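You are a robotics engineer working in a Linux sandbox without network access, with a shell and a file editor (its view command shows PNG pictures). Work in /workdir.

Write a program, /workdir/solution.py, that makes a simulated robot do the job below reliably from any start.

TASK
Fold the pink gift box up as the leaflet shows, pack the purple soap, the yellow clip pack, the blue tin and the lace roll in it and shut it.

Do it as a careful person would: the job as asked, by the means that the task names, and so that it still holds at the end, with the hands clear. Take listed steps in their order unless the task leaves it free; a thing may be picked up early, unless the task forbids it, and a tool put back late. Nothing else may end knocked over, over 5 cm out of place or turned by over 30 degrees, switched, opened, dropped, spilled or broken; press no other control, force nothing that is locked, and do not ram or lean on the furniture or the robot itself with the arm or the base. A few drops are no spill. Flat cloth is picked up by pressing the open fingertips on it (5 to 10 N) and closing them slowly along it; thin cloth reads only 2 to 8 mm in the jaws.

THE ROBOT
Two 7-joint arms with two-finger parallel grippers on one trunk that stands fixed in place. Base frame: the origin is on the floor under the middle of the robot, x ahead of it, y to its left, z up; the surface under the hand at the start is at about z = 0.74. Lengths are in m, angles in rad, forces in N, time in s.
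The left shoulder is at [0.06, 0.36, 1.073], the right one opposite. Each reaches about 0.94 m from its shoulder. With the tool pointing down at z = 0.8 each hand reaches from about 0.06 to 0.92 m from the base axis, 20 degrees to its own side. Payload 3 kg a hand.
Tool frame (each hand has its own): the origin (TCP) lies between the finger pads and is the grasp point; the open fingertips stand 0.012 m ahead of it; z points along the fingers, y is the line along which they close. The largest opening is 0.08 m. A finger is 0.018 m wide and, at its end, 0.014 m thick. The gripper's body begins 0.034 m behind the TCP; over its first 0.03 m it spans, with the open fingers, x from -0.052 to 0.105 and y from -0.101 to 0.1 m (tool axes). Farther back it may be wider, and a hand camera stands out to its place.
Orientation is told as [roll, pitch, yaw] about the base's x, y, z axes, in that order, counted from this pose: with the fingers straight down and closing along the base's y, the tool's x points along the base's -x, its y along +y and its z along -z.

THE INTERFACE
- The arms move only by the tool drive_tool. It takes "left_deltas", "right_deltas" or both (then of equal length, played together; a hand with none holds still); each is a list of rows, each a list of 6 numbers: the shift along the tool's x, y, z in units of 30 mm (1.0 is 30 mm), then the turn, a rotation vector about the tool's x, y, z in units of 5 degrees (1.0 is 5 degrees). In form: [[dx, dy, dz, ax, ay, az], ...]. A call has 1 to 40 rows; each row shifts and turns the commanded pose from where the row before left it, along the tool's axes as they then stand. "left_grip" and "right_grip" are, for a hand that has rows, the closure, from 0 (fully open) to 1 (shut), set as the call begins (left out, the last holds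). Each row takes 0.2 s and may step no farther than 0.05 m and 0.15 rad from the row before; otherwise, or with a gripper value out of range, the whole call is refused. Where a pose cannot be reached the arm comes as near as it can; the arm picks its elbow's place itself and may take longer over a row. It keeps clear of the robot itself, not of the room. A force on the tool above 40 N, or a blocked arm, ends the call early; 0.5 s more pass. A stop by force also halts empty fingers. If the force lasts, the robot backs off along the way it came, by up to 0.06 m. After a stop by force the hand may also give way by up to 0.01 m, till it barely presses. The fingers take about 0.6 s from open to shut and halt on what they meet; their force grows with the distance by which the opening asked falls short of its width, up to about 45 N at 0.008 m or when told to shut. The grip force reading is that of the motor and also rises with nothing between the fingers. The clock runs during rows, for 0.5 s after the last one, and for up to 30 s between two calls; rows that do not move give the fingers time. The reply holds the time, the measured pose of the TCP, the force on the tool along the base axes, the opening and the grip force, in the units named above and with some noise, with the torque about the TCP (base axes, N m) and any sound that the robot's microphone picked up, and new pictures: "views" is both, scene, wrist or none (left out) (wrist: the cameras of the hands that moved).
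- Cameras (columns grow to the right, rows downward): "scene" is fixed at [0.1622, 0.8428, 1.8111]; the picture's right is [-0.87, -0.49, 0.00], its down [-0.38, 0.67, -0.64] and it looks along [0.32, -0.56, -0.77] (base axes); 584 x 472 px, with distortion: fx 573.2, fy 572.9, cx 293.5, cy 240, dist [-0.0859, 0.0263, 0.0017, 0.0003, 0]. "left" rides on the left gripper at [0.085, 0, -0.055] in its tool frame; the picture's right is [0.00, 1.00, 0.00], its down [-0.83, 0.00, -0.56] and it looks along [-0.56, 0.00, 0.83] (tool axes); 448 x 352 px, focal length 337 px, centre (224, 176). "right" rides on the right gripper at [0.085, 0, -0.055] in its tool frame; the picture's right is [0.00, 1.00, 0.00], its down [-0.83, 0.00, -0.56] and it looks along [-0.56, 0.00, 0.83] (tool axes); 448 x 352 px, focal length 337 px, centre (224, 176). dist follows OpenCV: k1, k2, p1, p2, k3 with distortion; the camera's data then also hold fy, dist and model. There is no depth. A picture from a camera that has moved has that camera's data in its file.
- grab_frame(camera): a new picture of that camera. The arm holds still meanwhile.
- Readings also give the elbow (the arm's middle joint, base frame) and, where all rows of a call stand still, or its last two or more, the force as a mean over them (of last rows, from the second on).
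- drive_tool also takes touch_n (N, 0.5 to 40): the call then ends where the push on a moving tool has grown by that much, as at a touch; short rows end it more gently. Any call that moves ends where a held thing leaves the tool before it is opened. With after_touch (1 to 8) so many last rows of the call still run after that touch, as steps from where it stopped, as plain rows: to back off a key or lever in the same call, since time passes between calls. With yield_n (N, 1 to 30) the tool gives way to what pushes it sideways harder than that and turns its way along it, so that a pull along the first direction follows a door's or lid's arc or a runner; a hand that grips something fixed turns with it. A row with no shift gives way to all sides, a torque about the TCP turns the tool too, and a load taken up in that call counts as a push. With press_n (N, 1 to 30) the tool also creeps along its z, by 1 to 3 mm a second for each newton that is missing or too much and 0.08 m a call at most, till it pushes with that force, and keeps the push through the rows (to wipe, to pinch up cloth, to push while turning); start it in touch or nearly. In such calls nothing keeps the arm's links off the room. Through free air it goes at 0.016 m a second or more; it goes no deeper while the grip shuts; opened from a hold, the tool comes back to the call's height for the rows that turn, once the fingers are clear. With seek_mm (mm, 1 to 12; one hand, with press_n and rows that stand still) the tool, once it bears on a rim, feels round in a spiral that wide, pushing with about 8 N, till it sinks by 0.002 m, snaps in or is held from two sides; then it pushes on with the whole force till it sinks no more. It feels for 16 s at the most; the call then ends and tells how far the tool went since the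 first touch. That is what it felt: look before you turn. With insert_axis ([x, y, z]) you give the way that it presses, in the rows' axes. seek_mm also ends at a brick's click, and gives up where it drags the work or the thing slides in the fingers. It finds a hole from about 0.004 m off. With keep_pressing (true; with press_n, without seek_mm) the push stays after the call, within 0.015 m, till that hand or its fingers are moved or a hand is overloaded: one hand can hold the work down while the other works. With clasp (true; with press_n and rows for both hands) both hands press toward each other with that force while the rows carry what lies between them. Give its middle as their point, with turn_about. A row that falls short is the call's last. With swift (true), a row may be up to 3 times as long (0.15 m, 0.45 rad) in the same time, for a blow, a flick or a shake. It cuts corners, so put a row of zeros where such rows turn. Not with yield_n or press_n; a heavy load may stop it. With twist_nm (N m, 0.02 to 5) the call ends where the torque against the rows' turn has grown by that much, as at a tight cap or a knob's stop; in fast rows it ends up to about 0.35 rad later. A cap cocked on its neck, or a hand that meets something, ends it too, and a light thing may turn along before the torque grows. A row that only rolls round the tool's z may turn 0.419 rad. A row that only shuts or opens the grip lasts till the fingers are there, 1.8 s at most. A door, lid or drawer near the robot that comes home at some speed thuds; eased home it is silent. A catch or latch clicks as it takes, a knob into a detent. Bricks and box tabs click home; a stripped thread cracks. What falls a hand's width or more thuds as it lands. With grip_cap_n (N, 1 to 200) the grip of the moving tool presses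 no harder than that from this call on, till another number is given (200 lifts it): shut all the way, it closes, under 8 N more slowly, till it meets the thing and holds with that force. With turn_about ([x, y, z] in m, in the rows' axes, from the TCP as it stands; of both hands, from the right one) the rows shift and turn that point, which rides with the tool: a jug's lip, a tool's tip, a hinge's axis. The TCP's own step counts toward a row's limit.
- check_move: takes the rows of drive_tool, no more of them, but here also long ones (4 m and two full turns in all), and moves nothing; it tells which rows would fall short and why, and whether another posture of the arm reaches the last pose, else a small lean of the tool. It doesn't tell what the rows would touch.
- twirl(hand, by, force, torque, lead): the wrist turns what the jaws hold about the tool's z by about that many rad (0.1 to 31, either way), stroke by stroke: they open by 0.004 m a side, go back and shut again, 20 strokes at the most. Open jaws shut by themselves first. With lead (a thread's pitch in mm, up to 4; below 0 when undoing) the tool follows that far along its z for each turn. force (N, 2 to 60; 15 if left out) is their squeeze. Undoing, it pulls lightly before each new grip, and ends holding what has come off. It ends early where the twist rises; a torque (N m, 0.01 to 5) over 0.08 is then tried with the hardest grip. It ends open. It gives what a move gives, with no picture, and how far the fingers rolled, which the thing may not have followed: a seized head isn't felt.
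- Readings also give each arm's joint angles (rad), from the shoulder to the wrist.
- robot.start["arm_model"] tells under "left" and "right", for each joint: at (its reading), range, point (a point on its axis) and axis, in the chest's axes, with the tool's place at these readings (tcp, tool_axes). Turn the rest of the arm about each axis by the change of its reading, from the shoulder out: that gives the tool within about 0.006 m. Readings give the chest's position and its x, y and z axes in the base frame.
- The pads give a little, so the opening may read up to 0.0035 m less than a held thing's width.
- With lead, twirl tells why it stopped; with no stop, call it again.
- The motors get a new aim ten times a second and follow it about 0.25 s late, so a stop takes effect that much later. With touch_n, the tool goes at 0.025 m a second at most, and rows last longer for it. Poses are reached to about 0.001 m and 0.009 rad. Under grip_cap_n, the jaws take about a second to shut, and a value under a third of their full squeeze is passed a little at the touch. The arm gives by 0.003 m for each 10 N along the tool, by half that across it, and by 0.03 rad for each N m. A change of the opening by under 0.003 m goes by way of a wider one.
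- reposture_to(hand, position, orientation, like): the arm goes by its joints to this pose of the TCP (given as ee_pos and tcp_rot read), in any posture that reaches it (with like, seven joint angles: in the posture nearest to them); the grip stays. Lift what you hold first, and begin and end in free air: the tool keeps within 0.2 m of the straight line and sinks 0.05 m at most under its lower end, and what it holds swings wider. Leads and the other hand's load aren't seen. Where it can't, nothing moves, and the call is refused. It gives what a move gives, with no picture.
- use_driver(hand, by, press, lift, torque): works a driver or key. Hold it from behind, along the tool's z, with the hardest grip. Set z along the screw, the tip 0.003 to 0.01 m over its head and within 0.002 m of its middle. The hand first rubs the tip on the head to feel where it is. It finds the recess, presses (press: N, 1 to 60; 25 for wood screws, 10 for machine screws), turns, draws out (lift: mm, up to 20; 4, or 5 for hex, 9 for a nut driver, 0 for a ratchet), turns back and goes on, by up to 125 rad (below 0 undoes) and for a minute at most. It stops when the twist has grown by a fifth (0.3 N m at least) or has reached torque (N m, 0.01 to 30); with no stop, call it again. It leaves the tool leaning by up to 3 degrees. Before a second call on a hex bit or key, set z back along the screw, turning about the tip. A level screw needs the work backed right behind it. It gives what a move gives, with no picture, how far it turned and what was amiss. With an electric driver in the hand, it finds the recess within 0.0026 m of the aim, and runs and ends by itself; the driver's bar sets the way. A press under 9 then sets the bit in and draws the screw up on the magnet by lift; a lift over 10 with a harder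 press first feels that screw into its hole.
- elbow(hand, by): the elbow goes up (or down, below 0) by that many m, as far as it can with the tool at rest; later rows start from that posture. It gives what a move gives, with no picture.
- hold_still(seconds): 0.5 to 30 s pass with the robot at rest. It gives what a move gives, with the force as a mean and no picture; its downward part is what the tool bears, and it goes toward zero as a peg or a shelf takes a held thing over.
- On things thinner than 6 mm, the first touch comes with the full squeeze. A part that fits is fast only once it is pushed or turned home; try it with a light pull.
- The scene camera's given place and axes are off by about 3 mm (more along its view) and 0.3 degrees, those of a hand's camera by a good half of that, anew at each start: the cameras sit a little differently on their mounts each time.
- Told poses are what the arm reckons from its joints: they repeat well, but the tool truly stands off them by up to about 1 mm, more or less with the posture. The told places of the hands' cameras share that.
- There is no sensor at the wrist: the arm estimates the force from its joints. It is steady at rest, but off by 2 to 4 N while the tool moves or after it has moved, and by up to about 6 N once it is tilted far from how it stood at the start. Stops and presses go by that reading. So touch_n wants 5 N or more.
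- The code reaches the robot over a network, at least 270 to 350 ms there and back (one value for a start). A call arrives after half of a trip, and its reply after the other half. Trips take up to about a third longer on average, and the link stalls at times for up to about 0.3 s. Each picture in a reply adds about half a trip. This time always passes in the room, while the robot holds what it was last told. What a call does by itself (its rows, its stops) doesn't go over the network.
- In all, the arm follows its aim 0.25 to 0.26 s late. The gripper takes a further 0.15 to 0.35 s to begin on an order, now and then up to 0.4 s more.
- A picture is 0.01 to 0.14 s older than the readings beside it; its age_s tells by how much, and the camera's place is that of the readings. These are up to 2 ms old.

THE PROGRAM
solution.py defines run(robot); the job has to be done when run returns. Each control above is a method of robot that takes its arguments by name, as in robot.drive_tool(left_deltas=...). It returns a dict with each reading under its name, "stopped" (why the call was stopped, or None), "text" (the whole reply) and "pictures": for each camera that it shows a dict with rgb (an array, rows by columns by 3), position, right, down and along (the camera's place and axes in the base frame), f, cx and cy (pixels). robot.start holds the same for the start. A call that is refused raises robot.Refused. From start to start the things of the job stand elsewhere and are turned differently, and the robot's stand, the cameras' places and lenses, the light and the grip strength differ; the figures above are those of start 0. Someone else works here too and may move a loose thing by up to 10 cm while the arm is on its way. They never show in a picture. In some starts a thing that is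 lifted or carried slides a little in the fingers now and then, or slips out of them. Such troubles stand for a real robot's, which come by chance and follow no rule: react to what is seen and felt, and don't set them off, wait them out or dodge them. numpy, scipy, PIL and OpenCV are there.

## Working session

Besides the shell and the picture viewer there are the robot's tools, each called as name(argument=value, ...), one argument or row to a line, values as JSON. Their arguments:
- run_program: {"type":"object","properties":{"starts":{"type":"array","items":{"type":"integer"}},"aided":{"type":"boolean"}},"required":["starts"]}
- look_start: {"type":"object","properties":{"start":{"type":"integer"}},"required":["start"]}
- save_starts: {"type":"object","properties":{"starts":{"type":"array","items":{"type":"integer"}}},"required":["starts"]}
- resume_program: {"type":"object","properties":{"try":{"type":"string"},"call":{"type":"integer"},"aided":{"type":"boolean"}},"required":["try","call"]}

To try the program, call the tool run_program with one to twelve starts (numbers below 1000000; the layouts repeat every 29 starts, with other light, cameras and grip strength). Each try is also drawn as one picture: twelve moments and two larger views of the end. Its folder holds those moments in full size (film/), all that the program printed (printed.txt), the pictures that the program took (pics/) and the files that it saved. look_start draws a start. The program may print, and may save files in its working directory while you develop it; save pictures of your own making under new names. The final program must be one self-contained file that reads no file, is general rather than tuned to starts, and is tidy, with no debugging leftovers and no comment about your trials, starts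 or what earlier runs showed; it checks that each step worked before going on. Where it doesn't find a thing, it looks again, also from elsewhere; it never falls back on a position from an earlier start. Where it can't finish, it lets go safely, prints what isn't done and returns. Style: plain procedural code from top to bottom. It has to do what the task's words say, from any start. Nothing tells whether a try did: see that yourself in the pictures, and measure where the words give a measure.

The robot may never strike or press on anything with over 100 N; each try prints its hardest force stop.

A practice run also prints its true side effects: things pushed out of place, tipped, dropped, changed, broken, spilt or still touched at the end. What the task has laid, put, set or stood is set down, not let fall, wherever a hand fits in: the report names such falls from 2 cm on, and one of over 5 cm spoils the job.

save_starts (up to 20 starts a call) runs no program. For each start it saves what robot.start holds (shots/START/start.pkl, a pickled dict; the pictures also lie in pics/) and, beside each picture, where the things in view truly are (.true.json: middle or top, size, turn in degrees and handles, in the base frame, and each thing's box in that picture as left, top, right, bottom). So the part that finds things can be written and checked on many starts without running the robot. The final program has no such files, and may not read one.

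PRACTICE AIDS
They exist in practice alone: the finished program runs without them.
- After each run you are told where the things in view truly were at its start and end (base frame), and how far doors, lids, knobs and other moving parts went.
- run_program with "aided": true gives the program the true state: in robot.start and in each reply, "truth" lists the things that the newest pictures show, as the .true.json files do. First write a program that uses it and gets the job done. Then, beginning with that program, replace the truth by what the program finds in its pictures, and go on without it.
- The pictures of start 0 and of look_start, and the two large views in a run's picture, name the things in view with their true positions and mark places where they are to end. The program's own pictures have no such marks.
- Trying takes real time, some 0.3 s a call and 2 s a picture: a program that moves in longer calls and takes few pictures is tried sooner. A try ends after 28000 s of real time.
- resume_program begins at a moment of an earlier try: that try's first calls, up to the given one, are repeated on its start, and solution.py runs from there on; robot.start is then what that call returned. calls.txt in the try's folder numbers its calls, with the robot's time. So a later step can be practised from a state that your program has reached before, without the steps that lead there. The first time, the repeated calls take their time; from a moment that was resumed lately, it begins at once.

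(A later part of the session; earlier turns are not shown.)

```bash
cd /workdir; cat src/p5.py src/p9.py src/dbg.py
```

```text
# ---------------------------------------------------------------- packing

GRIP_HEIGHT = 2.5       # of the fingertips over what a good lies on
DEEPEST = 8.5           # fingertips this high in the box leave the palm just over its walls
SQUEEZE = 15
TOUCH = 9


def other(hand):
    return HANDS[1 - HANDS.index(hand)]


def placed_rim(name, lying):
    return apply(on_table(lying.place), good_rim(name, lying.level + GOODS[name].size[2]))


def clash(poses, width, but, loaded=False):
    """How far the box and the goods, all but one, would come within 5 mm of a hand at these poses."""
    points = [apply(pose, EDGE_POINTS[name, CARD][0]) for name, pose in panel_frames(state.place, state.angles).items()
              if name != "base"]
    for name, lying in state.lying.items():
        rim = placed_rim(name, lying)
        points += [np.linspace(rim, corner, 9).reshape(-1, 3) for corner in rim[::len(rim) // 4]] * (name != but)
    points = np.vstack(points)
    fingers = [((-9, 9), sorted((s * width / 2, s * (width / 2 + thick))), z)
               for s in (-1, 1) for thick, z in ((14, (-5, 12)), (24, (-34, -8)))]
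    low, high = np.moveaxis(np.array(HAND_BLOCKS + fingers + [LOAD_BLOCK] * loaded), 2, 0)
    seen = [apply(np.linalg.inv(pose), points)[:, None] for pose in poses]
    return max(0, 5 + max(np.minimum(one - low, high - one).min(2).max() for one in seen))


def pose_trouble(hand, *poses):
    return hand_trouble(hand, np.array([poses]))[0]


def viewpoints(spot):
    """Hands and poses for looking straight down on a spot, the easiest first."""
    x, y = np.clip(spot[0], 330, state.edge + TABLE_DEPTH - 60), spot[1]
    options = [(hand, yaw, tip(x, y, TABLE_Z + 215, yaw, 25)) for hand in HANDS for yaw in range(0, 360, 45)]
    options.sort(key=lambda one: pose_trouble(one[0], one[2]) + 0.03 * abs(wrap(one[1] + 90 * SIDE_OF[one[0]])))
    return [(hand, pose) for hand, _, pose in options]


def inspect(spot, viewpoint=0):
    """Look straight down on a spot; the goods that lie there are noted and their names returned."""
    hand, pose = viewpoints(spot)[viewpoint]
    views = photograph({hand: pose, other(hand): parked(other(hand), spot)})
    if in_box(spot)[1] and not locate(views):
        look()
    found = {name: sight(name, view) for name in GOODS for view in views if view.hand == hand}
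    found = {name: lying for name, lying in found.items() if lying}
    state.lying.update(found)
    state.expected.update({name: lying.place[:2] for name, lying in found.items()})
    return found


def find(name):
    """Look for a good where it ought to be, then round that spot, then all over the table."""
    spot = state.expected.get(name, state.board)
    near = [spot + 110 * np.array([cos(a), sin(a)]) for a in range(0, 360, 90)]
    far = [(state.edge + x, y) for y in range(-420, 481, 180) for x in (130, 370)]
    state.lying.pop(name, None)
    for where, viewpoint in [(spot, 0), (spot, 2), (spot, 3)] + [(one, 0) for one in near + [state.place] + far]:
        if name in inspect(where, viewpoint):
            return state.lying[name]
    raise Unfinished(f"the {name} was not found lying flat")


def grip_yaws(name):
    """The tool's yaws, from the way of a good's width, at which the jaws span it as they should."""
    return (90, 270) if GOODS[name].across == GOODS[name].size[0] else (0, 180)


def grips_on(name, lying):
    """The ways of gripping a good: the hand's pose, its shift from the good's middle and the jaws' opening."""
    kind = GOODS[name]
    yaws = range(0, 360, 30) if kind.round else grip_yaws(name)
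    shifts = (0,) if kind.round else np.linspace(-1, 1, 5) * (sum(kind.size[:2]) - kind.across - 22) / 2
    z = DEEPEST if lying.level == CARD else lying.level + GRIP_HEIGHT
    return [SimpleNamespace(pose=on_table(lying.place) @ tip(0, 0, z, yaw) @ frame((shift, 0, 0)),
                            shift=shift, width=min(80, kind.across + spare))
            for yaw in yaws for shift in shifts for spare in (18, 12, 7)]


def drop_pose(name, yaw):
    return tip(*GOODS[name].drop, DEEPEST, yaw)


def packing_ways():
    """The right hand's poses in the box, for choosing where the box is to stand."""
    return [[go({"right": lifted(drop_pose(name, 90 if GOODS[name].across < 60 else yaw), z)})
             for name in GOODS for z in (120, 0)] for yaw in (0, 180)]


def best_grip(name, lying):
    """The hand, its grip and its pose in the box that will give the least trouble and have not failed yet."""
    def trouble(hand, pose):
        return pose_trouble(hand, lifted(pose, 25), lifted(pose, 110))

    failures, options = state.tried.setdefault(name, []), []
    for grip in grips_on(name, lying):
        cost = 5 * clash([grip.pose], grip.width, name) + 0.3 * abs(grip.shift) - 0.5 * grip.width
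        cost += 10 * sum(np.abs(grip.pose - pose)[:2].max() < 4 for pose in failures)
        for hand in HANDS:
            for yaw in grip_yaws(name):
                drop = drop_pose(name, yaw) @ frame((grip.shift, 0, 0))
                end = box_frame() @ drop
                swing = abs(heading(hand, grip.pose) - heading(hand, end))
                options.append((cost + trouble(hand, grip.pose) + trouble(hand, end) + 20 * (yaw == 270) + 0.03 * swing,
                                hand, grip, drop))
    return min(options, key=lambda option: option[0])[1:]


def holds(hand, name):
    return abs(opening(hand) - GOODS[name].across + 1) < 4


def lower(hand, pose):
    """Go down to a pose, or to a touch on the way; the result is how far short the hand has stopped."""
    try:
        drive({hand: pose}, step=5, rest=1, touch_n=TOUCH)
    except Trouble:
        pass
    return state.aim[hand][2, 3] - pose[2, 3]


def carry(hand, name, end, **options):
    """Take a held good to a pose: up, across as low as is clear, and down."""
    start = state.aim[hand]
    for height in (78, 110, 150, SAFE_Z):
        way = [lifted(pose, max(0, TABLE_Z + height - fingertip(pose)[2])) for pose in (start, end)]
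        if clash(poses_between(hand, *way, 12), GOODS[name].across, name, loaded=True) == 0:
            break
    drive({hand: way + [end], other(hand): []}, step=25, **options)
    if not holds(hand, name):
        raise Trouble("it has slipped")


def release(hand, name):
    set_openings({hand: GOODS[name].across + 6}, rest=4)
    state.expected[name] = state.aim[hand][:2, 3]
    state.lying.pop(name, None)
    drive({hand: lifted(state.aim[hand], 60)}, step=12)


def pick_up(name, lying, hand, grip):
    """Grip a good after a last look at it from close by."""
    zero_drift()
    travel({hand: lifted(grip.pose, 105), other(hand): parked(other(hand), lying.place)},
           rest=2, pictures=True, openings={hand: grip.width})
    closer = next(sight(name, view) for view in new_views() if view.hand == hand)
    if closer is None or np.linalg.norm(closer.place[:2] - lying.place[:2]) > 6:
        state.doubts += 1
        if lying.level != CARD and state.doubts < (4 if closer else 2):
            raise Trouble("it is not where it was")
        closer = lying
    state.doubts = 0
    turn = 0 if GOODS[name].round else wrap(2 * (closer.place[2] - lying.place[2])) / 2
    pose = on_table((*closer.place[:2], lying.place[2] + turn)) @ np.linalg.inv(on_table(lying.place)) @ grip.pose
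    pose = lifted(pose, closer.level - lying.level)
    drive({hand: [lifted(pose, 65), lifted(pose, 52 if lying.level == CARD else 27)]}, step=20)
    short = lower(hand, pose)
    if short > 7:
        state.tried[name].append(grip.pose)
        raise Trouble("a finger came down on something")
    drive({hand: lifted(state.aim[hand], 2 * (short > 0.5))}, rest=7, openings={hand: 0}, grip_cap_n=SQUEEZE)
    if not holds(hand, name):
        raise Trouble("the jaws did not close on it squarely")


def put_in(name, lying):
    """Move a good into the box. If it can't be set down there, it goes back to where it was."""
    hand, grip, drop = best_grip(name, lying)
    pick_up(name, lying, hand, grip)
    taken_from = state.aim[hand]
    try:
        for _ in range(3):
            place = state.place
            carry(hand, name, box_frame() @ lifted(drop, 120), rest=2, pictures=True)
            if not locate(new_views()):
                raise Trouble("the box is not where it was")
            if np.linalg.norm(state.place[:2] - place[:2]) < 15:
                break
        move({hand: [lifted(drop, 100), lifted(drop, 62)]}, step=20)
        short = lower(hand, box_frame() @ drop)     # a good that has slid in the jaws meets the floor early
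        if short > 12.5 or not holds(hand, name):
            raise Trouble("it did not go in")
        release(hand, name)
    except Trouble:
        state.expected[name] = state.aim[hand][:2, 3]
        wait(1)
        if state.pinching[hand] and opening(hand) > 10:
            carry(hand, name, lifted(taken_from, 30))
            lower(hand, taken_from)
            release(hand, name)
        look()
        raise


def shove(name, spot):
    """Push a good that lies at this spot of the box toward its side, which makes room for the next."""
    slot = np.array(GOODS[name].slot)
    behind = np.array([-np.sign(slot[0]) * (GOODS[name].size[0] + NEARLY_SHUT + 28) / 2, 0])

    def moves(hand):
        def finger(at, gap, z=DEEPEST + 2.5):
            return {hand: tip(*(at + behind * (1 + gap / abs(behind[0]))), z, 90)}
        return [go(finger(spot, 7, 130), openings={hand: NEARLY_SHUT}), go(finger(spot, 7, 32), step=20),
                go(finger(spot, 7), step=5, touch_n=TOUCH), go(finger(spot, 0), step=3), go(finger(slot, 0), step=3, rest=1),
                go(finger(slot, 6), step=3), go(finger(slot, 6, 80), step=20)]

    ways = [moves(hand) for hand in HANDS]
    perform(ways[troubles_at(state.place[None], ways).argmin()])


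def stowed(name, lying):
    """Whether a good lies on the box's floor, clear of where the lid's wings and flap will come."""
    rim = apply(np.linalg.inv(box_frame()), placed_rim(name, lying))[:, :2]
    low, high = GOODS[name].zone
    return (rim >= low).all() and (rim <= high).all()


def pack(name):
    for _ in range(2 * TRIES):
        lying = find(name)
        if stowed(name, lying):
            return
        spot, inside = in_box(lying.place)
        to_go = np.array(GOODS[name].slot) - spot
        askew = 0 if GOODS[name].round else abs(wrap(2 * (lying.place[2] - state.place[2]))) / 2
        try:
            if inside and askew < 25 and 0 < to_go[0] * np.sign(GOODS[name].slot[0]) < 45 and abs(to_go[1]) < 14:
                shove(name, spot)
            else:
                put_in(name, lying)
        except Trouble as trouble:
            print(f"{name}: {trouble}")
            let_go()
    if not in_box(find(name).place)[1]:
        raise Unfinished(f"the {name} could not be packed")


def pack_goods():
    state.packing, state.margin = True, 54
    try:
        choose_way([packing_ways(), shutting_ways()])
    except Trouble as trouble:
        print("moving the box:", trouble)
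        let_go()
        look()
    for name in GOODS:
        pack(name)
    seen = inspect(state.place)
    for name in GOODS:
        if name not in seen or not in_box(seen[name].place)[1]:
            pack(name)


# ---------------------------------------------------------------- shutting the lid

HANDOVER = 51           # the lid's angle at which the hands change over to the wings


def straddle(s, lid, out, up=0):
    """Open jaws astride the lid's edge and its wing, with the lid at this angle on the upright back wall."""
    pose = frame((89 + out, 220, 21.85 - up), (0, 140, 0)) @ tip(0, 0, 0, 270, -10, at=(9, -17))
    return mirrored(lid_swing(90, lid) @ pose, s)


def lid_finger(s, v, z):
    return tip(s * 35, v + 9, z, 270)


def on_lid(s, lid, off=0):
    arm = np.interp(lid, (0, 90), (112, 100))
    return lid_finger(s, 66.6 - arm * sin(lid) + 1.5 * cos(lid) + off, 50.5 + arm * cos(lid) + 1.5 * sin(lid) + off)


def swing_lid(worker, holder, s):
    """Hold the front wall down and push the lid up and over till its wings are just above the sides."""
    def press(z):
        return tip(0, -64, z, 90, -40, at=(9, 0))

    back, lid = state.angles["back wall"], state.angles["back wall"] + state.angles["lid"]
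    v = 66.6 + 49 * cos(back) + 125.5 * cos(lid) + 20
    first = int(np.clip(np.degrees(np.arctan2(49 * sin(back) + 124 * sin(lid), v - 86.6)), 25, 88))
    rising = [lid_finger(s, 66.6 + 174.5 * cos(a) + 1.5 * sin(a), 1.5 + 173 * sin(a) - np.interp(a, (30, 43, 90), (22, 29, 10)))
              for a in range(first, 89, 3)]
    return [go({holder: press(90), worker: lid_finger(s, v, 200)}, openings={holder: 50, worker: NEARLY_SHUT}),
            go({holder: press(58)}, step=12), go({holder: press(48)}, step=2, rest=1),
            go({worker: lid_finger(s, v, fingertip(rising[0])[2])}, step=20),
            go({worker: rising + [on_lid(s, a) for a in range(3, HANDOVER + 1, 3)]}, hold=8),
            go({holder: press(60)}, step=3),
            go({holder: mirrored(tip(-60, -120, 110, 90, -20), s)}),
            go({holder: mirrored(tip(-200, -80, 150, 90), s)}, openings={holder: 34})]


def tuck_wings(worker, holder, s):
    """Take the lid over by its wings, one hand after the other, squeeze them in and lower it.

    The wings are squeezed till one of them lies on its finger's pad, which centres the loose box.
    """
    def approach(side):
        return [straddle(side, HANDOVER, out, up) for out, up in ((60, 30), (25, 8), (25, 0))]

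    def both(*stages):
        """Each stage: the lid's angle, how far the jaws are out and up, and how far the box is drawn forward."""
        return {hand: [frame((0, -drawn, 0)) @ straddle(side, angle, out, up) for angle, out, up, drawn in stages]
                for hand, side in ((worker, s), (holder, -s))}

    squeeze = [(47, 18, 0, 3), (44, 13, 0, 4), (41, 9, 0, 5), (37, 2, 0, 6), (37, -6, 0, 7), (37, -14, 0, 9), (38, -14, 0, 16)]
    sink = [(a, np.interp(a, (53, 68), (-14, 8)), 0, 16 + (min(a, 62) - 38) / 2) for a in range(41, 72, 3)]
    return [go({holder: approach(-s)}, step=15),
            go({worker: on_lid(s, HANDOVER, 25)}, step=6),
            go({worker: [mirrored(tip(200, 60, 200, 180), s), mirrored(tip(220, 0, 180, 90), s)]}, openings={worker: 34}),
            go({worker: approach(s)}, step=15),
            go(both(*squeeze, *sink), step=9, hold=5),
            go(both((71, 14, 12, 28)), step=4), go(both((71, 40, 50, 28)), step=12)]


def shutting_ways():
    return [swing_lid(*hands, s) + tuck_wings(*hands, s) for hands, s in ((HANDS[::-1], 1), (HANDS, -1))]


def press_lid(hand):
    def finger(z):
        return {hand: tip(0, -25, z, 90)}

    return [go(finger(150), openings={hand: NEARLY_SHUT}), go(finger(115), step=15), go(finger(51), step=3, hold=8),
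            go(finger(62), step=3), go(finger(100), step=15)]


def wings_inside():
    return state.angles["back wall"] > 78 and state.angles["lid"] > 50


def shut_box():
    """Tuck the wings in and press the lid home, till it is seen to stay down with no hand on it."""
    def shape(back, lid):
        return {"back wall": back, "lid": lid, **{name + " wing": 88 if lid > 45 else 55 for name in NAME_OF.values()}}

    state.margin = 0
    shapes = [shape(back, lid) for back in (35, 50, 65, 80, 90) for lid in range(0, 91, 10)]
    for _ in range(TRIES + 1):
        if wings_inside():
            if attempt("lid", [[press_lid(hand) for hand in HANDS]], carrying=False):
                state.angles.update(shape(89, 92))
                wait(5)
        elif attempt("wings", [shutting_ways()]):
            state.angles.update(shape(89, 66))
            state.place = state.place + (*box_frame()[:2, 1] * -35, 0)
        look(shapes)
        if state.angles["back wall"] > 84 and state.angles["back wall"] + state.angles["lid"] > 177:
            return
    raise Unfinished("the lid would not stay shut")


# ---------------------------------------------------------------- the job

def begin(robot):
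    state.robot, state.reply = robot, robot.start
    state.aim = {hand: tool_pose(hand) for hand in HANDS}
    state.mount = {hand: np.zeros(6) for hand in HANDS}
    state.pinching = {hand: False for hand in HANDS}
    state.place = np.array([520.0, 170.0, 0.0])
    state.angles = {name: 0.0 for name in PANELS}
    state.white, state.lying, state.expected, state.tried = {}, {}, {}, {}
    state.creased, state.packing, state.margin = [], False, 14
    state.clicks = state.doubts = 0


def run(robot):
    begin(robot)
    jobs = [("finding the box", survey), ("folding the box", fold_box), ("packing the goods", pack_goods),
            ("shutting the lid", shut_box)]
    for number, (_, job) in enumerate(jobs):
        try:
            job()
        except (Trouble, Unfinished) as trouble:
            let_go()
            print(f"Stopped: {trouble}. Not done: {', '.join(name for name, _ in jobs[number:])}.")
            return
    print("The box is folded, packed and shut.")


# ======== development only
import pickle, os, time as _time, json as _json
np.set_printoptions(precision=1, suppress=True, linewidth=220)
CFG = _json.loads('''@CFG@''')
_D = SimpleNamespace(calls=0, T={}, new=[], done=[], log=None, n=0, t0=_time.time())
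_TN = {'left wing': 'left lid wing', 'right wing': 'right lid wing', 'flap': 'lid flap'}
def _ab(n): return ''.join(w[0] for w in n.split()).upper() if n != 'flap' else 'LF'
def _note(r):
    tr = r.get('truth')
    if tr:
        tr = tr['things'] if isinstance(tr, dict) else tr
        _D.new = [t['name'] for t in tr]; _D.T.update({t['name']: t for t in tr})
def _true():
    b = _D.T.get('pink gift box') if 'pink gift box' in _D.new else None
    an = {n: _D.T['pink gift box ' + _TN.get(n, n)]['now'] for n in PANELS if 'pink gift box ' + _TN.get(n, n) in _D.new}
    return (np.array([b['centre'][0] * 1000, b['centre'][1] * 1000, b['yaw']]) if b else None), an
class _Robot:
    def __init__(s, r): s.r = r; s.Refused = r.Refused; s.start = r.start
    def __getattr__(s, name):
        def call(*a, **k):
            t0 = _time.time()
            try: r = getattr(s.r, name)(*a, **k)
            except s.Refused as e: _say('REFUSED', name, e); raise
            _D.calls += 1; _note(r)
            if name == 'check_move': print(_D.calls, 'CHECK', f'{_time.time()-t0:.1f}s', len(k['left_deltas']), r['text'][:CFG.get('chk', 160)].replace('\n', ' / '), file=_D.log, flush=True)
            if name == 'reposture_to' and wound_up(k['hand']): _say(_D.calls, 'UNWIND', k['hand'], np.degrees(state.reply[k['hand'] + '_joint angles']).round(), np.degrees(r[k['hand'] + '_joint angles']).round(), r['stopped'], f"t={r['time']:.0f}")
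            if name in ('drive_tool', 'hold_still'):
                B = np.linalg.inv(box_frame()); keep = state.reply; state.reply = r
                t = f"{_D.calls} t={r['time']:.0f}"
                for h in HANDS:
                    if h + '_deltas' in k or name == 'hold_still':
                        t += f" {h[0]}{fingertip(B @ tool_pose(h))} F{np.round(B[:3, :3] @ np.array(r[h + '_wrist_force'])).astype(int)} o{opening(h):.0f}" + ''.join(f" q{j+1}={np.degrees(r[h + '_joint angles'][j]):.0f}" for j in (2, 4) if abs(r[h + '_joint angles'][j]) > 1.9) + (f"/{r[h + '_grasp_force']:.0f}" if r[h + '_grasp_force'] > 3 else '')
                state.reply = keep
                if r['stopped']: t += ' STOP ' + str(r['stopped'])[:200]
                t += ''.join(' ' + l[:200] for l in r['text'].split('\n') if 'heard' in l or 'short' in l)
                if name == 'drive_tool' and CFG.get('peek') and _D.step in CFG['peek'] and k.get('views') != 'wrist':
                    cam = CFG.get('cam', 'scene'); cam = [h for h in HANDS if h + '_deltas' in k][-1] if cam == 'own' else cam
                    _note(s.r.grab_frame(camera=cam)); _D.calls += 1; p, an = _true()
                    t += ' | ' + ' '.join(f'{_ab(n)}={a:.0f}' for n, a in an.items() if n in CFG.get('show', PANELS) and abs(a) > 0.6)
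                    if p is not None: t += f" box{apply(B, (*p[:2], 740))[:2]} {wrap(p[2] - state.place[2]):.0f}"
                print(t, file=_D.log, flush=True)
            return r
        return call
def _say(*a):
    print(*a, file=_D.log, flush=True)
_new_views = new_views
def new_views():
    _D.n += 1
    keep = {k: v for k, v in vars(state).items() if k not in ('robot', 'room', 'tried')}
    if CFG.get('save', 1): pickle.dump(dict(state=keep, step=_D.step, calls=_D.calls), open(f'v{_D.n:03d}.pkl', 'wb'))
    _D.views = _new_views()
    return _D.views
def _report(tag):
    p, an = _true()
    t = f"{tag} v{_D.n} c{_D.calls} t={state.reply['time']:.0f} at[{state.place[0]:.0f},{state.place[1]:.0f},{state.place[2]:.0f}] mm={mismatch(_D.views):.3f}"
    if p is not None: t += f" err[{state.place[0]-p[0]:.1f},{state.place[1]-p[1]:.1f},{wrap(state.place[2]-p[2]):.1f}]"
    for n in PANELS:
        if n == _D.step or (n in an and abs(an[n] - state.angles[n]) > 4) or (_D.step == 'front wall' and n in ('wall top', 'inner wall')) or (_D.step == 'shut' and n in ('lid', 'back wall', 'flap', 'left wing', 'right wing')):
            t += f" {_ab(n)}={state.angles[n]:.0f}/{an[n]:.0f}" if n in an else f" {_ab(n)}={state.angles[n]:.0f}"
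    _say(t)
_look = look
def look(*a, **k):
    try: _look(*a, **k)
    finally:
        _report('  look'); pickle.dump(dict(state={k: v for k, v in vars(state).items() if k not in ('robot', 'tried')}, done=_D.done, calls=_D.calls, n=_D.n), open(f'ck_{_D.calls}.pkl', 'wb'))
_find = find
def find(name):
    l = _find(name); t = _D.T.get(name); sp, ins = in_box(l.place)
    _say(f"  find v{_D.n} c{_D.calls} L{l.level:.0f} " + (f"in{sp} y{wrap(2*(l.place[2]-state.place[2]))/2*(not GOODS[name].round):.0f}" if ins else f"{l.place}") + (f" err{l.place[:2] - np.array(t['centre'][:2]) * 1000}" if t else ''))
    if ins: _report('   box')
    return l
_carry_to = carry_to
def carry_to(t):
    _say('  carry', np.array(t)); _carry_to(t)
def _step(fn, name):
    def wrapped(*a, **k):
        n = name(*a)
        if n in _D.done: return
        _D.step = n
        pickle.dump(dict(state={k: v for k, v in vars(state).items() if k not in ('robot', 'tried')}, done=_D.done, calls=_D.calls, n=_D.n), open(f'ck_{_D.calls}.pkl', 'wb'))
        if CFG.get('until') == n: raise SystemExit
        _say(f'{n} (call {_D.calls}, real {_time.time()-_D.t0:.0f})')
        out = fn(*a, **k); _D.done.append(n)
        if n == 'survey': _report(f'  edge {state.edge}')
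        return out
    return wrapped
survey = _step(survey, lambda: 'survey')
crease = _step(crease, lambda p, *a: p)
lock_front_wall = _step(lock_front_wall, lambda *a: 'front wall')
if 'pack' in globals(): pack = _step(pack, lambda n, *a: n)
_pack_goods = pack_goods
def pack_goods():
    if 'purple soap' not in _D.done: _pack_goods()
if 'shut_box' in globals(): shut_box = _step(shut_box, lambda *a: 'shut')
TRIES = CFG.get('tries', TRIES)
_begin = begin
def begin(robot):
    _D.log = open('log.txt', 'w'); _D.step = ''
    _begin(_Robot(robot)); _note(robot.start)
    if CFG.get('resume'):
        c = pickle.load(open(CFG['resume'], 'rb'))
        vars(state).update(c['state']); _D.done = c['done'] + CFG.get('done', []); _D.calls = c['calls']; _D.n = c['n']
_print = print
def print(*a, **k):
    if 'file' not in k and _D.log: _print('!!', *a, file=_D.log, flush=True)
    _print(*a, **k)
```

resume_program(
  try="084_start34",
  call=310,
  aided=true,
)

```text
start 34: the program ran to its end; ended at 978 s after 25 calls; force stops 0; side effects: none; picture: runs/087_start34/film.png
truly, at the start (base frame, m): pink gift box middle [0.618, 0.111, 0.741], turned -26.0 degrees; purple soap middle [0.67, -0.258, 0.757], turned 108.0 degrees; pink gift box inside top [0.619, 0.112, 0.743], turned -26.0 degrees; yellow clip pack middle [0.644, -0.178, 0.756], turned 108.0 degrees; blue tin middle [0.731, -0.15, 0.757], turned 108.0 degrees; lace roll middle [0.756, -0.23, 0.757], turned 108.0 degrees; board of goods middle [0.698, -0.205, 0.744], turned 108.0 degrees; pink gift box left back ear middle [0.553, 0.243, 0.741], turned to 0.0 degrees (shut 90.0, open 0.0); pink gift box left side middle [0.513, 0.161, 0.741], turned to 0.0 degrees (shut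 90.0, open 0.0); pink gift box left lid wing middle [0.601, 0.319, 0.741], turned to 0.0 degrees (shut 90.0, open 0.0); pink gift box left front ear middle [0.473, 0.078, 0.741], turned to -0.0 degrees (shut 90.0, open 0.0); pink gift box back wall middle [0.657, 0.193, 0.741], turned to -0.0 degrees (shut 90.0, open 0.0); pink gift box lid middle [0.695, 0.271, 0.741], turned to -0.0 degrees (shut 90.0, open 0.0); pink gift box front wall middle [0.578, 0.029, 0.741], turned to -0.0 degrees (shut 90.0, open 0.0); pink gift box wall top middle [0.566, 0.003, 0.741], turned to -0.0 degrees (shut 90.0, open 0.0); pink gift box inner wall middle [0.554, -0.021, 0.741], turned to -0.0 degrees (shut 90.0, open 0.0)
truly, at the end (base frame, m): pink gift box middle [0.478, 0.139, 0.741], turned -49.0 degrees; purple soap middle [0.487, 0.14, 0.752], turned 131.0 degrees; pink gift box inside top [0.479, 0.14, 0.743], turned -49.0 degrees; yellow clip pack middle [0.521, 0.096, 0.751], turned 130.0 degrees; blue tin middle [0.426, 0.168, 0.752], turned 122.0 degrees; lace roll middle [0.463, 0.198, 0.752], turned 110.0 degrees; pink gift box wall top middle [0.43, 0.097, 0.791], turned to 80.5 degrees (shut 90.0, open 0.0); pink gift box inner wall middle [0.433, 0.1, 0.768], turned to 98.6 degrees (shut 90.0, open 0.0); pink gift box front wall middle [0.427, 0.095, 0.766], turned to 89.5 degrees (shut 90.0, open 0.0); pink gift box lid flap middle [0.614, 0.255, 0.867], turned to 102.8 degrees (shut 90.0, open 0.0); pink gift box lid middle [0.592, 0.236, 0.815], turned to 0.5 degrees (shut 90.0, open 0.0); pink gift box right side middle [0.537, 0.069, 0.766], turned to 89.9 degrees (shut 90.0, open 0.0); pink gift box left side middle [0.419, 0.208, 0.766], turned to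 89.7 degrees (shut 90.0, open 0.0); pink gift box right back ear middle [0.568, 0.131, 0.766], turned to 89.3 degrees (shut 90.0, open 0.0); pink gift box left back ear middle [0.485, 0.229, 0.766], turned to 88.6 degrees (shut 90.0, open 0.0); pink gift box right lid wing middle [0.65, 0.156, 0.827], turned to 50.1 degrees (shut 90.0, open 0.0)
truly, parts that move: pink gift box left back ear turns from 90 (shut) to 0 (open) degrees: 0 at the start, 0 to 149.6 on the way, 88.6 at the end; pink gift box left side turns from 90 (shut) to 0 (open) degrees: 0 at the start, 0 to 133.2 on the way, 89.7 at the end; pink gift box left lid wing turns from 90 (shut) to 0 (open) degrees: 0 at the start, 0 to 94.1 on the way, 50.4 at the end; pink gift box left front ear turns from 90 (shut) to 0 (open) degrees: -0 at the start, -0.6 to 151.2 on the way, 89.6 at the end; pink gift box back wall turns from 90 (shut) to 0 (open) degrees: -0 at the start, -0.6 to 41.4 on the way, 41.2 at the end; pink gift box lid turns from 90 (shut) to 0 (open) degrees: -0 at the start, -0 to 4.7 on the way, 0.5 at the end; pink gift box front wall turns from 90 (shut) to 0 (open) degrees: -0 at the start, -0.1 to 90.6 on the way, 89.5 at the end; pink gift box wall top turns from 90 (shut) to 0 (open) degrees: -0 at the start, -0 to 98.3 on the way, 80.5 at the end
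purple soap: stopped in row 9 (right hand): the held thing left the tool; the commanded pose is now the measured one
```

```bash
cd /workdir; cat runs/087_start34/log.txt; sed -n '/^purple soap/,/^shut/p' runs/084_start34/log.txt | head -60
```

```text
311 CHECK 0.7s 11 every row is in reach
purple soap (call 311, real 718)
312 t=914 l[-321.7  240.4  260.4] F[-1  0  1] o80 r[ 426.6 -111.3  217. ] F[0 0 1] o80
  find v51 c312 L8 [ 669.6 -257.7  108.7] err[-0.4  0.3]
315 t=920 l[-321.8  240.6  260.4] F[-2  1  2] o80 r[ 425.  -111.4  115.5] F[-1  0  2] o80
316 t=922 r[ 426.  -110.5   38.2] F[-1  0  1] o80
317 t=924 r[ 425.6 -110.8   11.2] F[0 0 2] o80
318 t=928 r[ 426.4 -111.4   10.3] F[0 0 1] o66/15
319 t=930 l[-324.   240.9  260. ] F[-1  0  1] o80 r[318.1 -80.3  91.5] F[-1  1  1] o32 STOP stopped in row 9 (right hand): the held thing left the tool; the commanded pose is now the measured one
320 t=933 l[-322.2  240.1  260.3] F[0 0 2] o80 r[320.2 -81.9  90.9] F[0 0 0] o0/8
321 t=936 l[-126.7  174.2  220.2] F[-2  1 -1] o80 r[132.3 -47.8 220.1] F[-2  0  0] o80
  look v53 c321 t=936 at[478,138,-50] mm=0.000 err[0.0,-0.7,-0.6]
!! purple soap: stopped in row 9 (right hand): the held thing left the tool; the commanded pose is now the measured one
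322 t=941 l[-322.3  238.4  260.4] F[-2  2  1] o80 r[320.4 -82.3 214.3] F[0 0 0] o80
  find v54 c322 L8 [ 664.  -246.4  109.7] err[-1.   0.6]
325 t=947 l[-323.6  238.5  260.4] F[0 1 2] o80 r[ 413.1 -107.9  115.5] F[-1  0  0] o80
326 t=949 r[ 414.4 -107.3   37.4] F[-1 -1  2] o80
327 t=952 r[ 414.2 -107.5   10.9] F[0 0 1] o80
328 t=955 r[ 414.3 -107.7   10.9] F[0 0 1] o66/13
329 t=960 l[-323.6  238.4  260.5] F[-2  2  2] o80 r[  4.6   8.2 128.5] F[0 0 0] o66/13
330 t=962 r[ 3.9  8.7 71.1] F[0 1 0] o66/13
331 t=966 r[4.4 8.2 7.8] F[0 0 2] o66/14
332 t=968 r[4.3 8.1 7.9] F[0 0 2] o72
333 t=970 r[ 4.1  7.8 67.8] F[-2  0  0] o72
334 t=975 l[  4.3   7.6 215. ] F[ 0  0 -2] o80 r[ 253.8 -253.8  258.9] F[0 0 0] o80
  find v57 c334 L3 in[4.2 8.5] y-0 err[-0.6  0.1]
   box v57 c334 t=975 at[477,138,-49] mm=0.000 err[-0.8,-1.2,-0.4]
335 t=978 l[  0.4  -0.1 214.9] F[-3  1 -2] o80 r[ 255.2 -255.7  259.1] F[0 1 0] o80
purple soap (call 310, real 802)
311 t=914 l[-322.5  240.6  260.8] F[0 0 1] o80 r[ 426.6 -111.8  217. ] F[0 0 1] o80
  find v51 c311 L8 [ 669.6 -257.9  108.2] err[-0.4  0.1]
314 t=920 l[-321.9  241.1  260.4] F[-1  0  2] o80 r[ 425.1 -111.1  120.6] F[0 0 2] o80
315 t=922 r[ 425.5 -111.3   38.3] F[0 0 0] o80
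316 t=924 r[ 425.9 -111.    16. ] F[0 1 1] o80
317 t=927 r[ 425.9 -111.    16. ] F[-1  0  1] o66/14
318 t=930 l[-323.9  241.4  260.3] F[-1  0  0] o80 r[311.2 -78.9  93.8] F[-1  0  1] o33 STOP stopped in row 10 (right hand): the held thing left the tool; the commanded pose is now the measured one
319 t=932 l[-322.1  241.2  260.8] F[0 3 2] o80 r[313.9 -79.7  93.5] F[0 0 0] o0/6
320 t=935 l[-127.   173.7  220.1] F[1 0 0] o80 r[132.1 -46.7 219.6] F[0 0 2] o80
  look v53 c320 t=935 at[478,138,-50] mm=0.000 err[0.1,-0.6,-0.6]
!! purple soap: stopped in row 10 (right hand): the held thing left the tool; the commanded pose is now the measured one
321 t=940 l[-322.1  238.3  260.3] F[-2  1  1] o80 r[313.5 -78.9 214.2] F[ 0 -1  1] o80
  find v54 c321 L8 [ 658.5 -241.9  107.9] err[-0.5  0.1]
324 t=946 l[-324.1  238.2  260.2] F[-1  1  2] o80 r[ 407.  -108.4  121. ] F[-2  0  1] o80
325 t=948 r[ 408.3 -108.9   38.1] F[0 1 1] o80
326 t=950 r[ 408.1 -109.6   15.6] F[1 1 1] o80
327 t=953 r[ 408.2 -109.6   15.8] F[1 1 1] o66/14
328 t=959 l[-324.1  238.2  260.2] F[-1  0  2] o80 r[  4.4   8.4 130.7] F[-1  0  1] o66/14
329 t=961 r[ 3.6  8.4 69.5] F[0 0 1] o66/13
330 t=965 r[ 3.8  7.6 11.2] F[0 0 1] o66/13
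331 t=967 r[ 3.8  7.6 11.3] F[ 0 -1  1] o71
332 t=969 r[ 4.2  7.8 70.9] F[0 0 1] o71
333 t=973 l[  4.1   7.3 215.1] F[-1  1  1] o80 r[ 252.9 -254.6  260.8] F[0 1 0] o79
  find v57 c333 L3 in[3.1 8. ] y-0 err[-0.9 -0.5]
   box v57 c333 t=973 at[477,138,-49] mm=0.000 err[-1.0,-1.4,-0.3]
334 t=976 l[  0.4  -0.3 215.4] F[ 0  0 -1] o80 r[ 254.9 -255.1  260.4] F[0 2 0] o79
shut (call 334, real 846)
```

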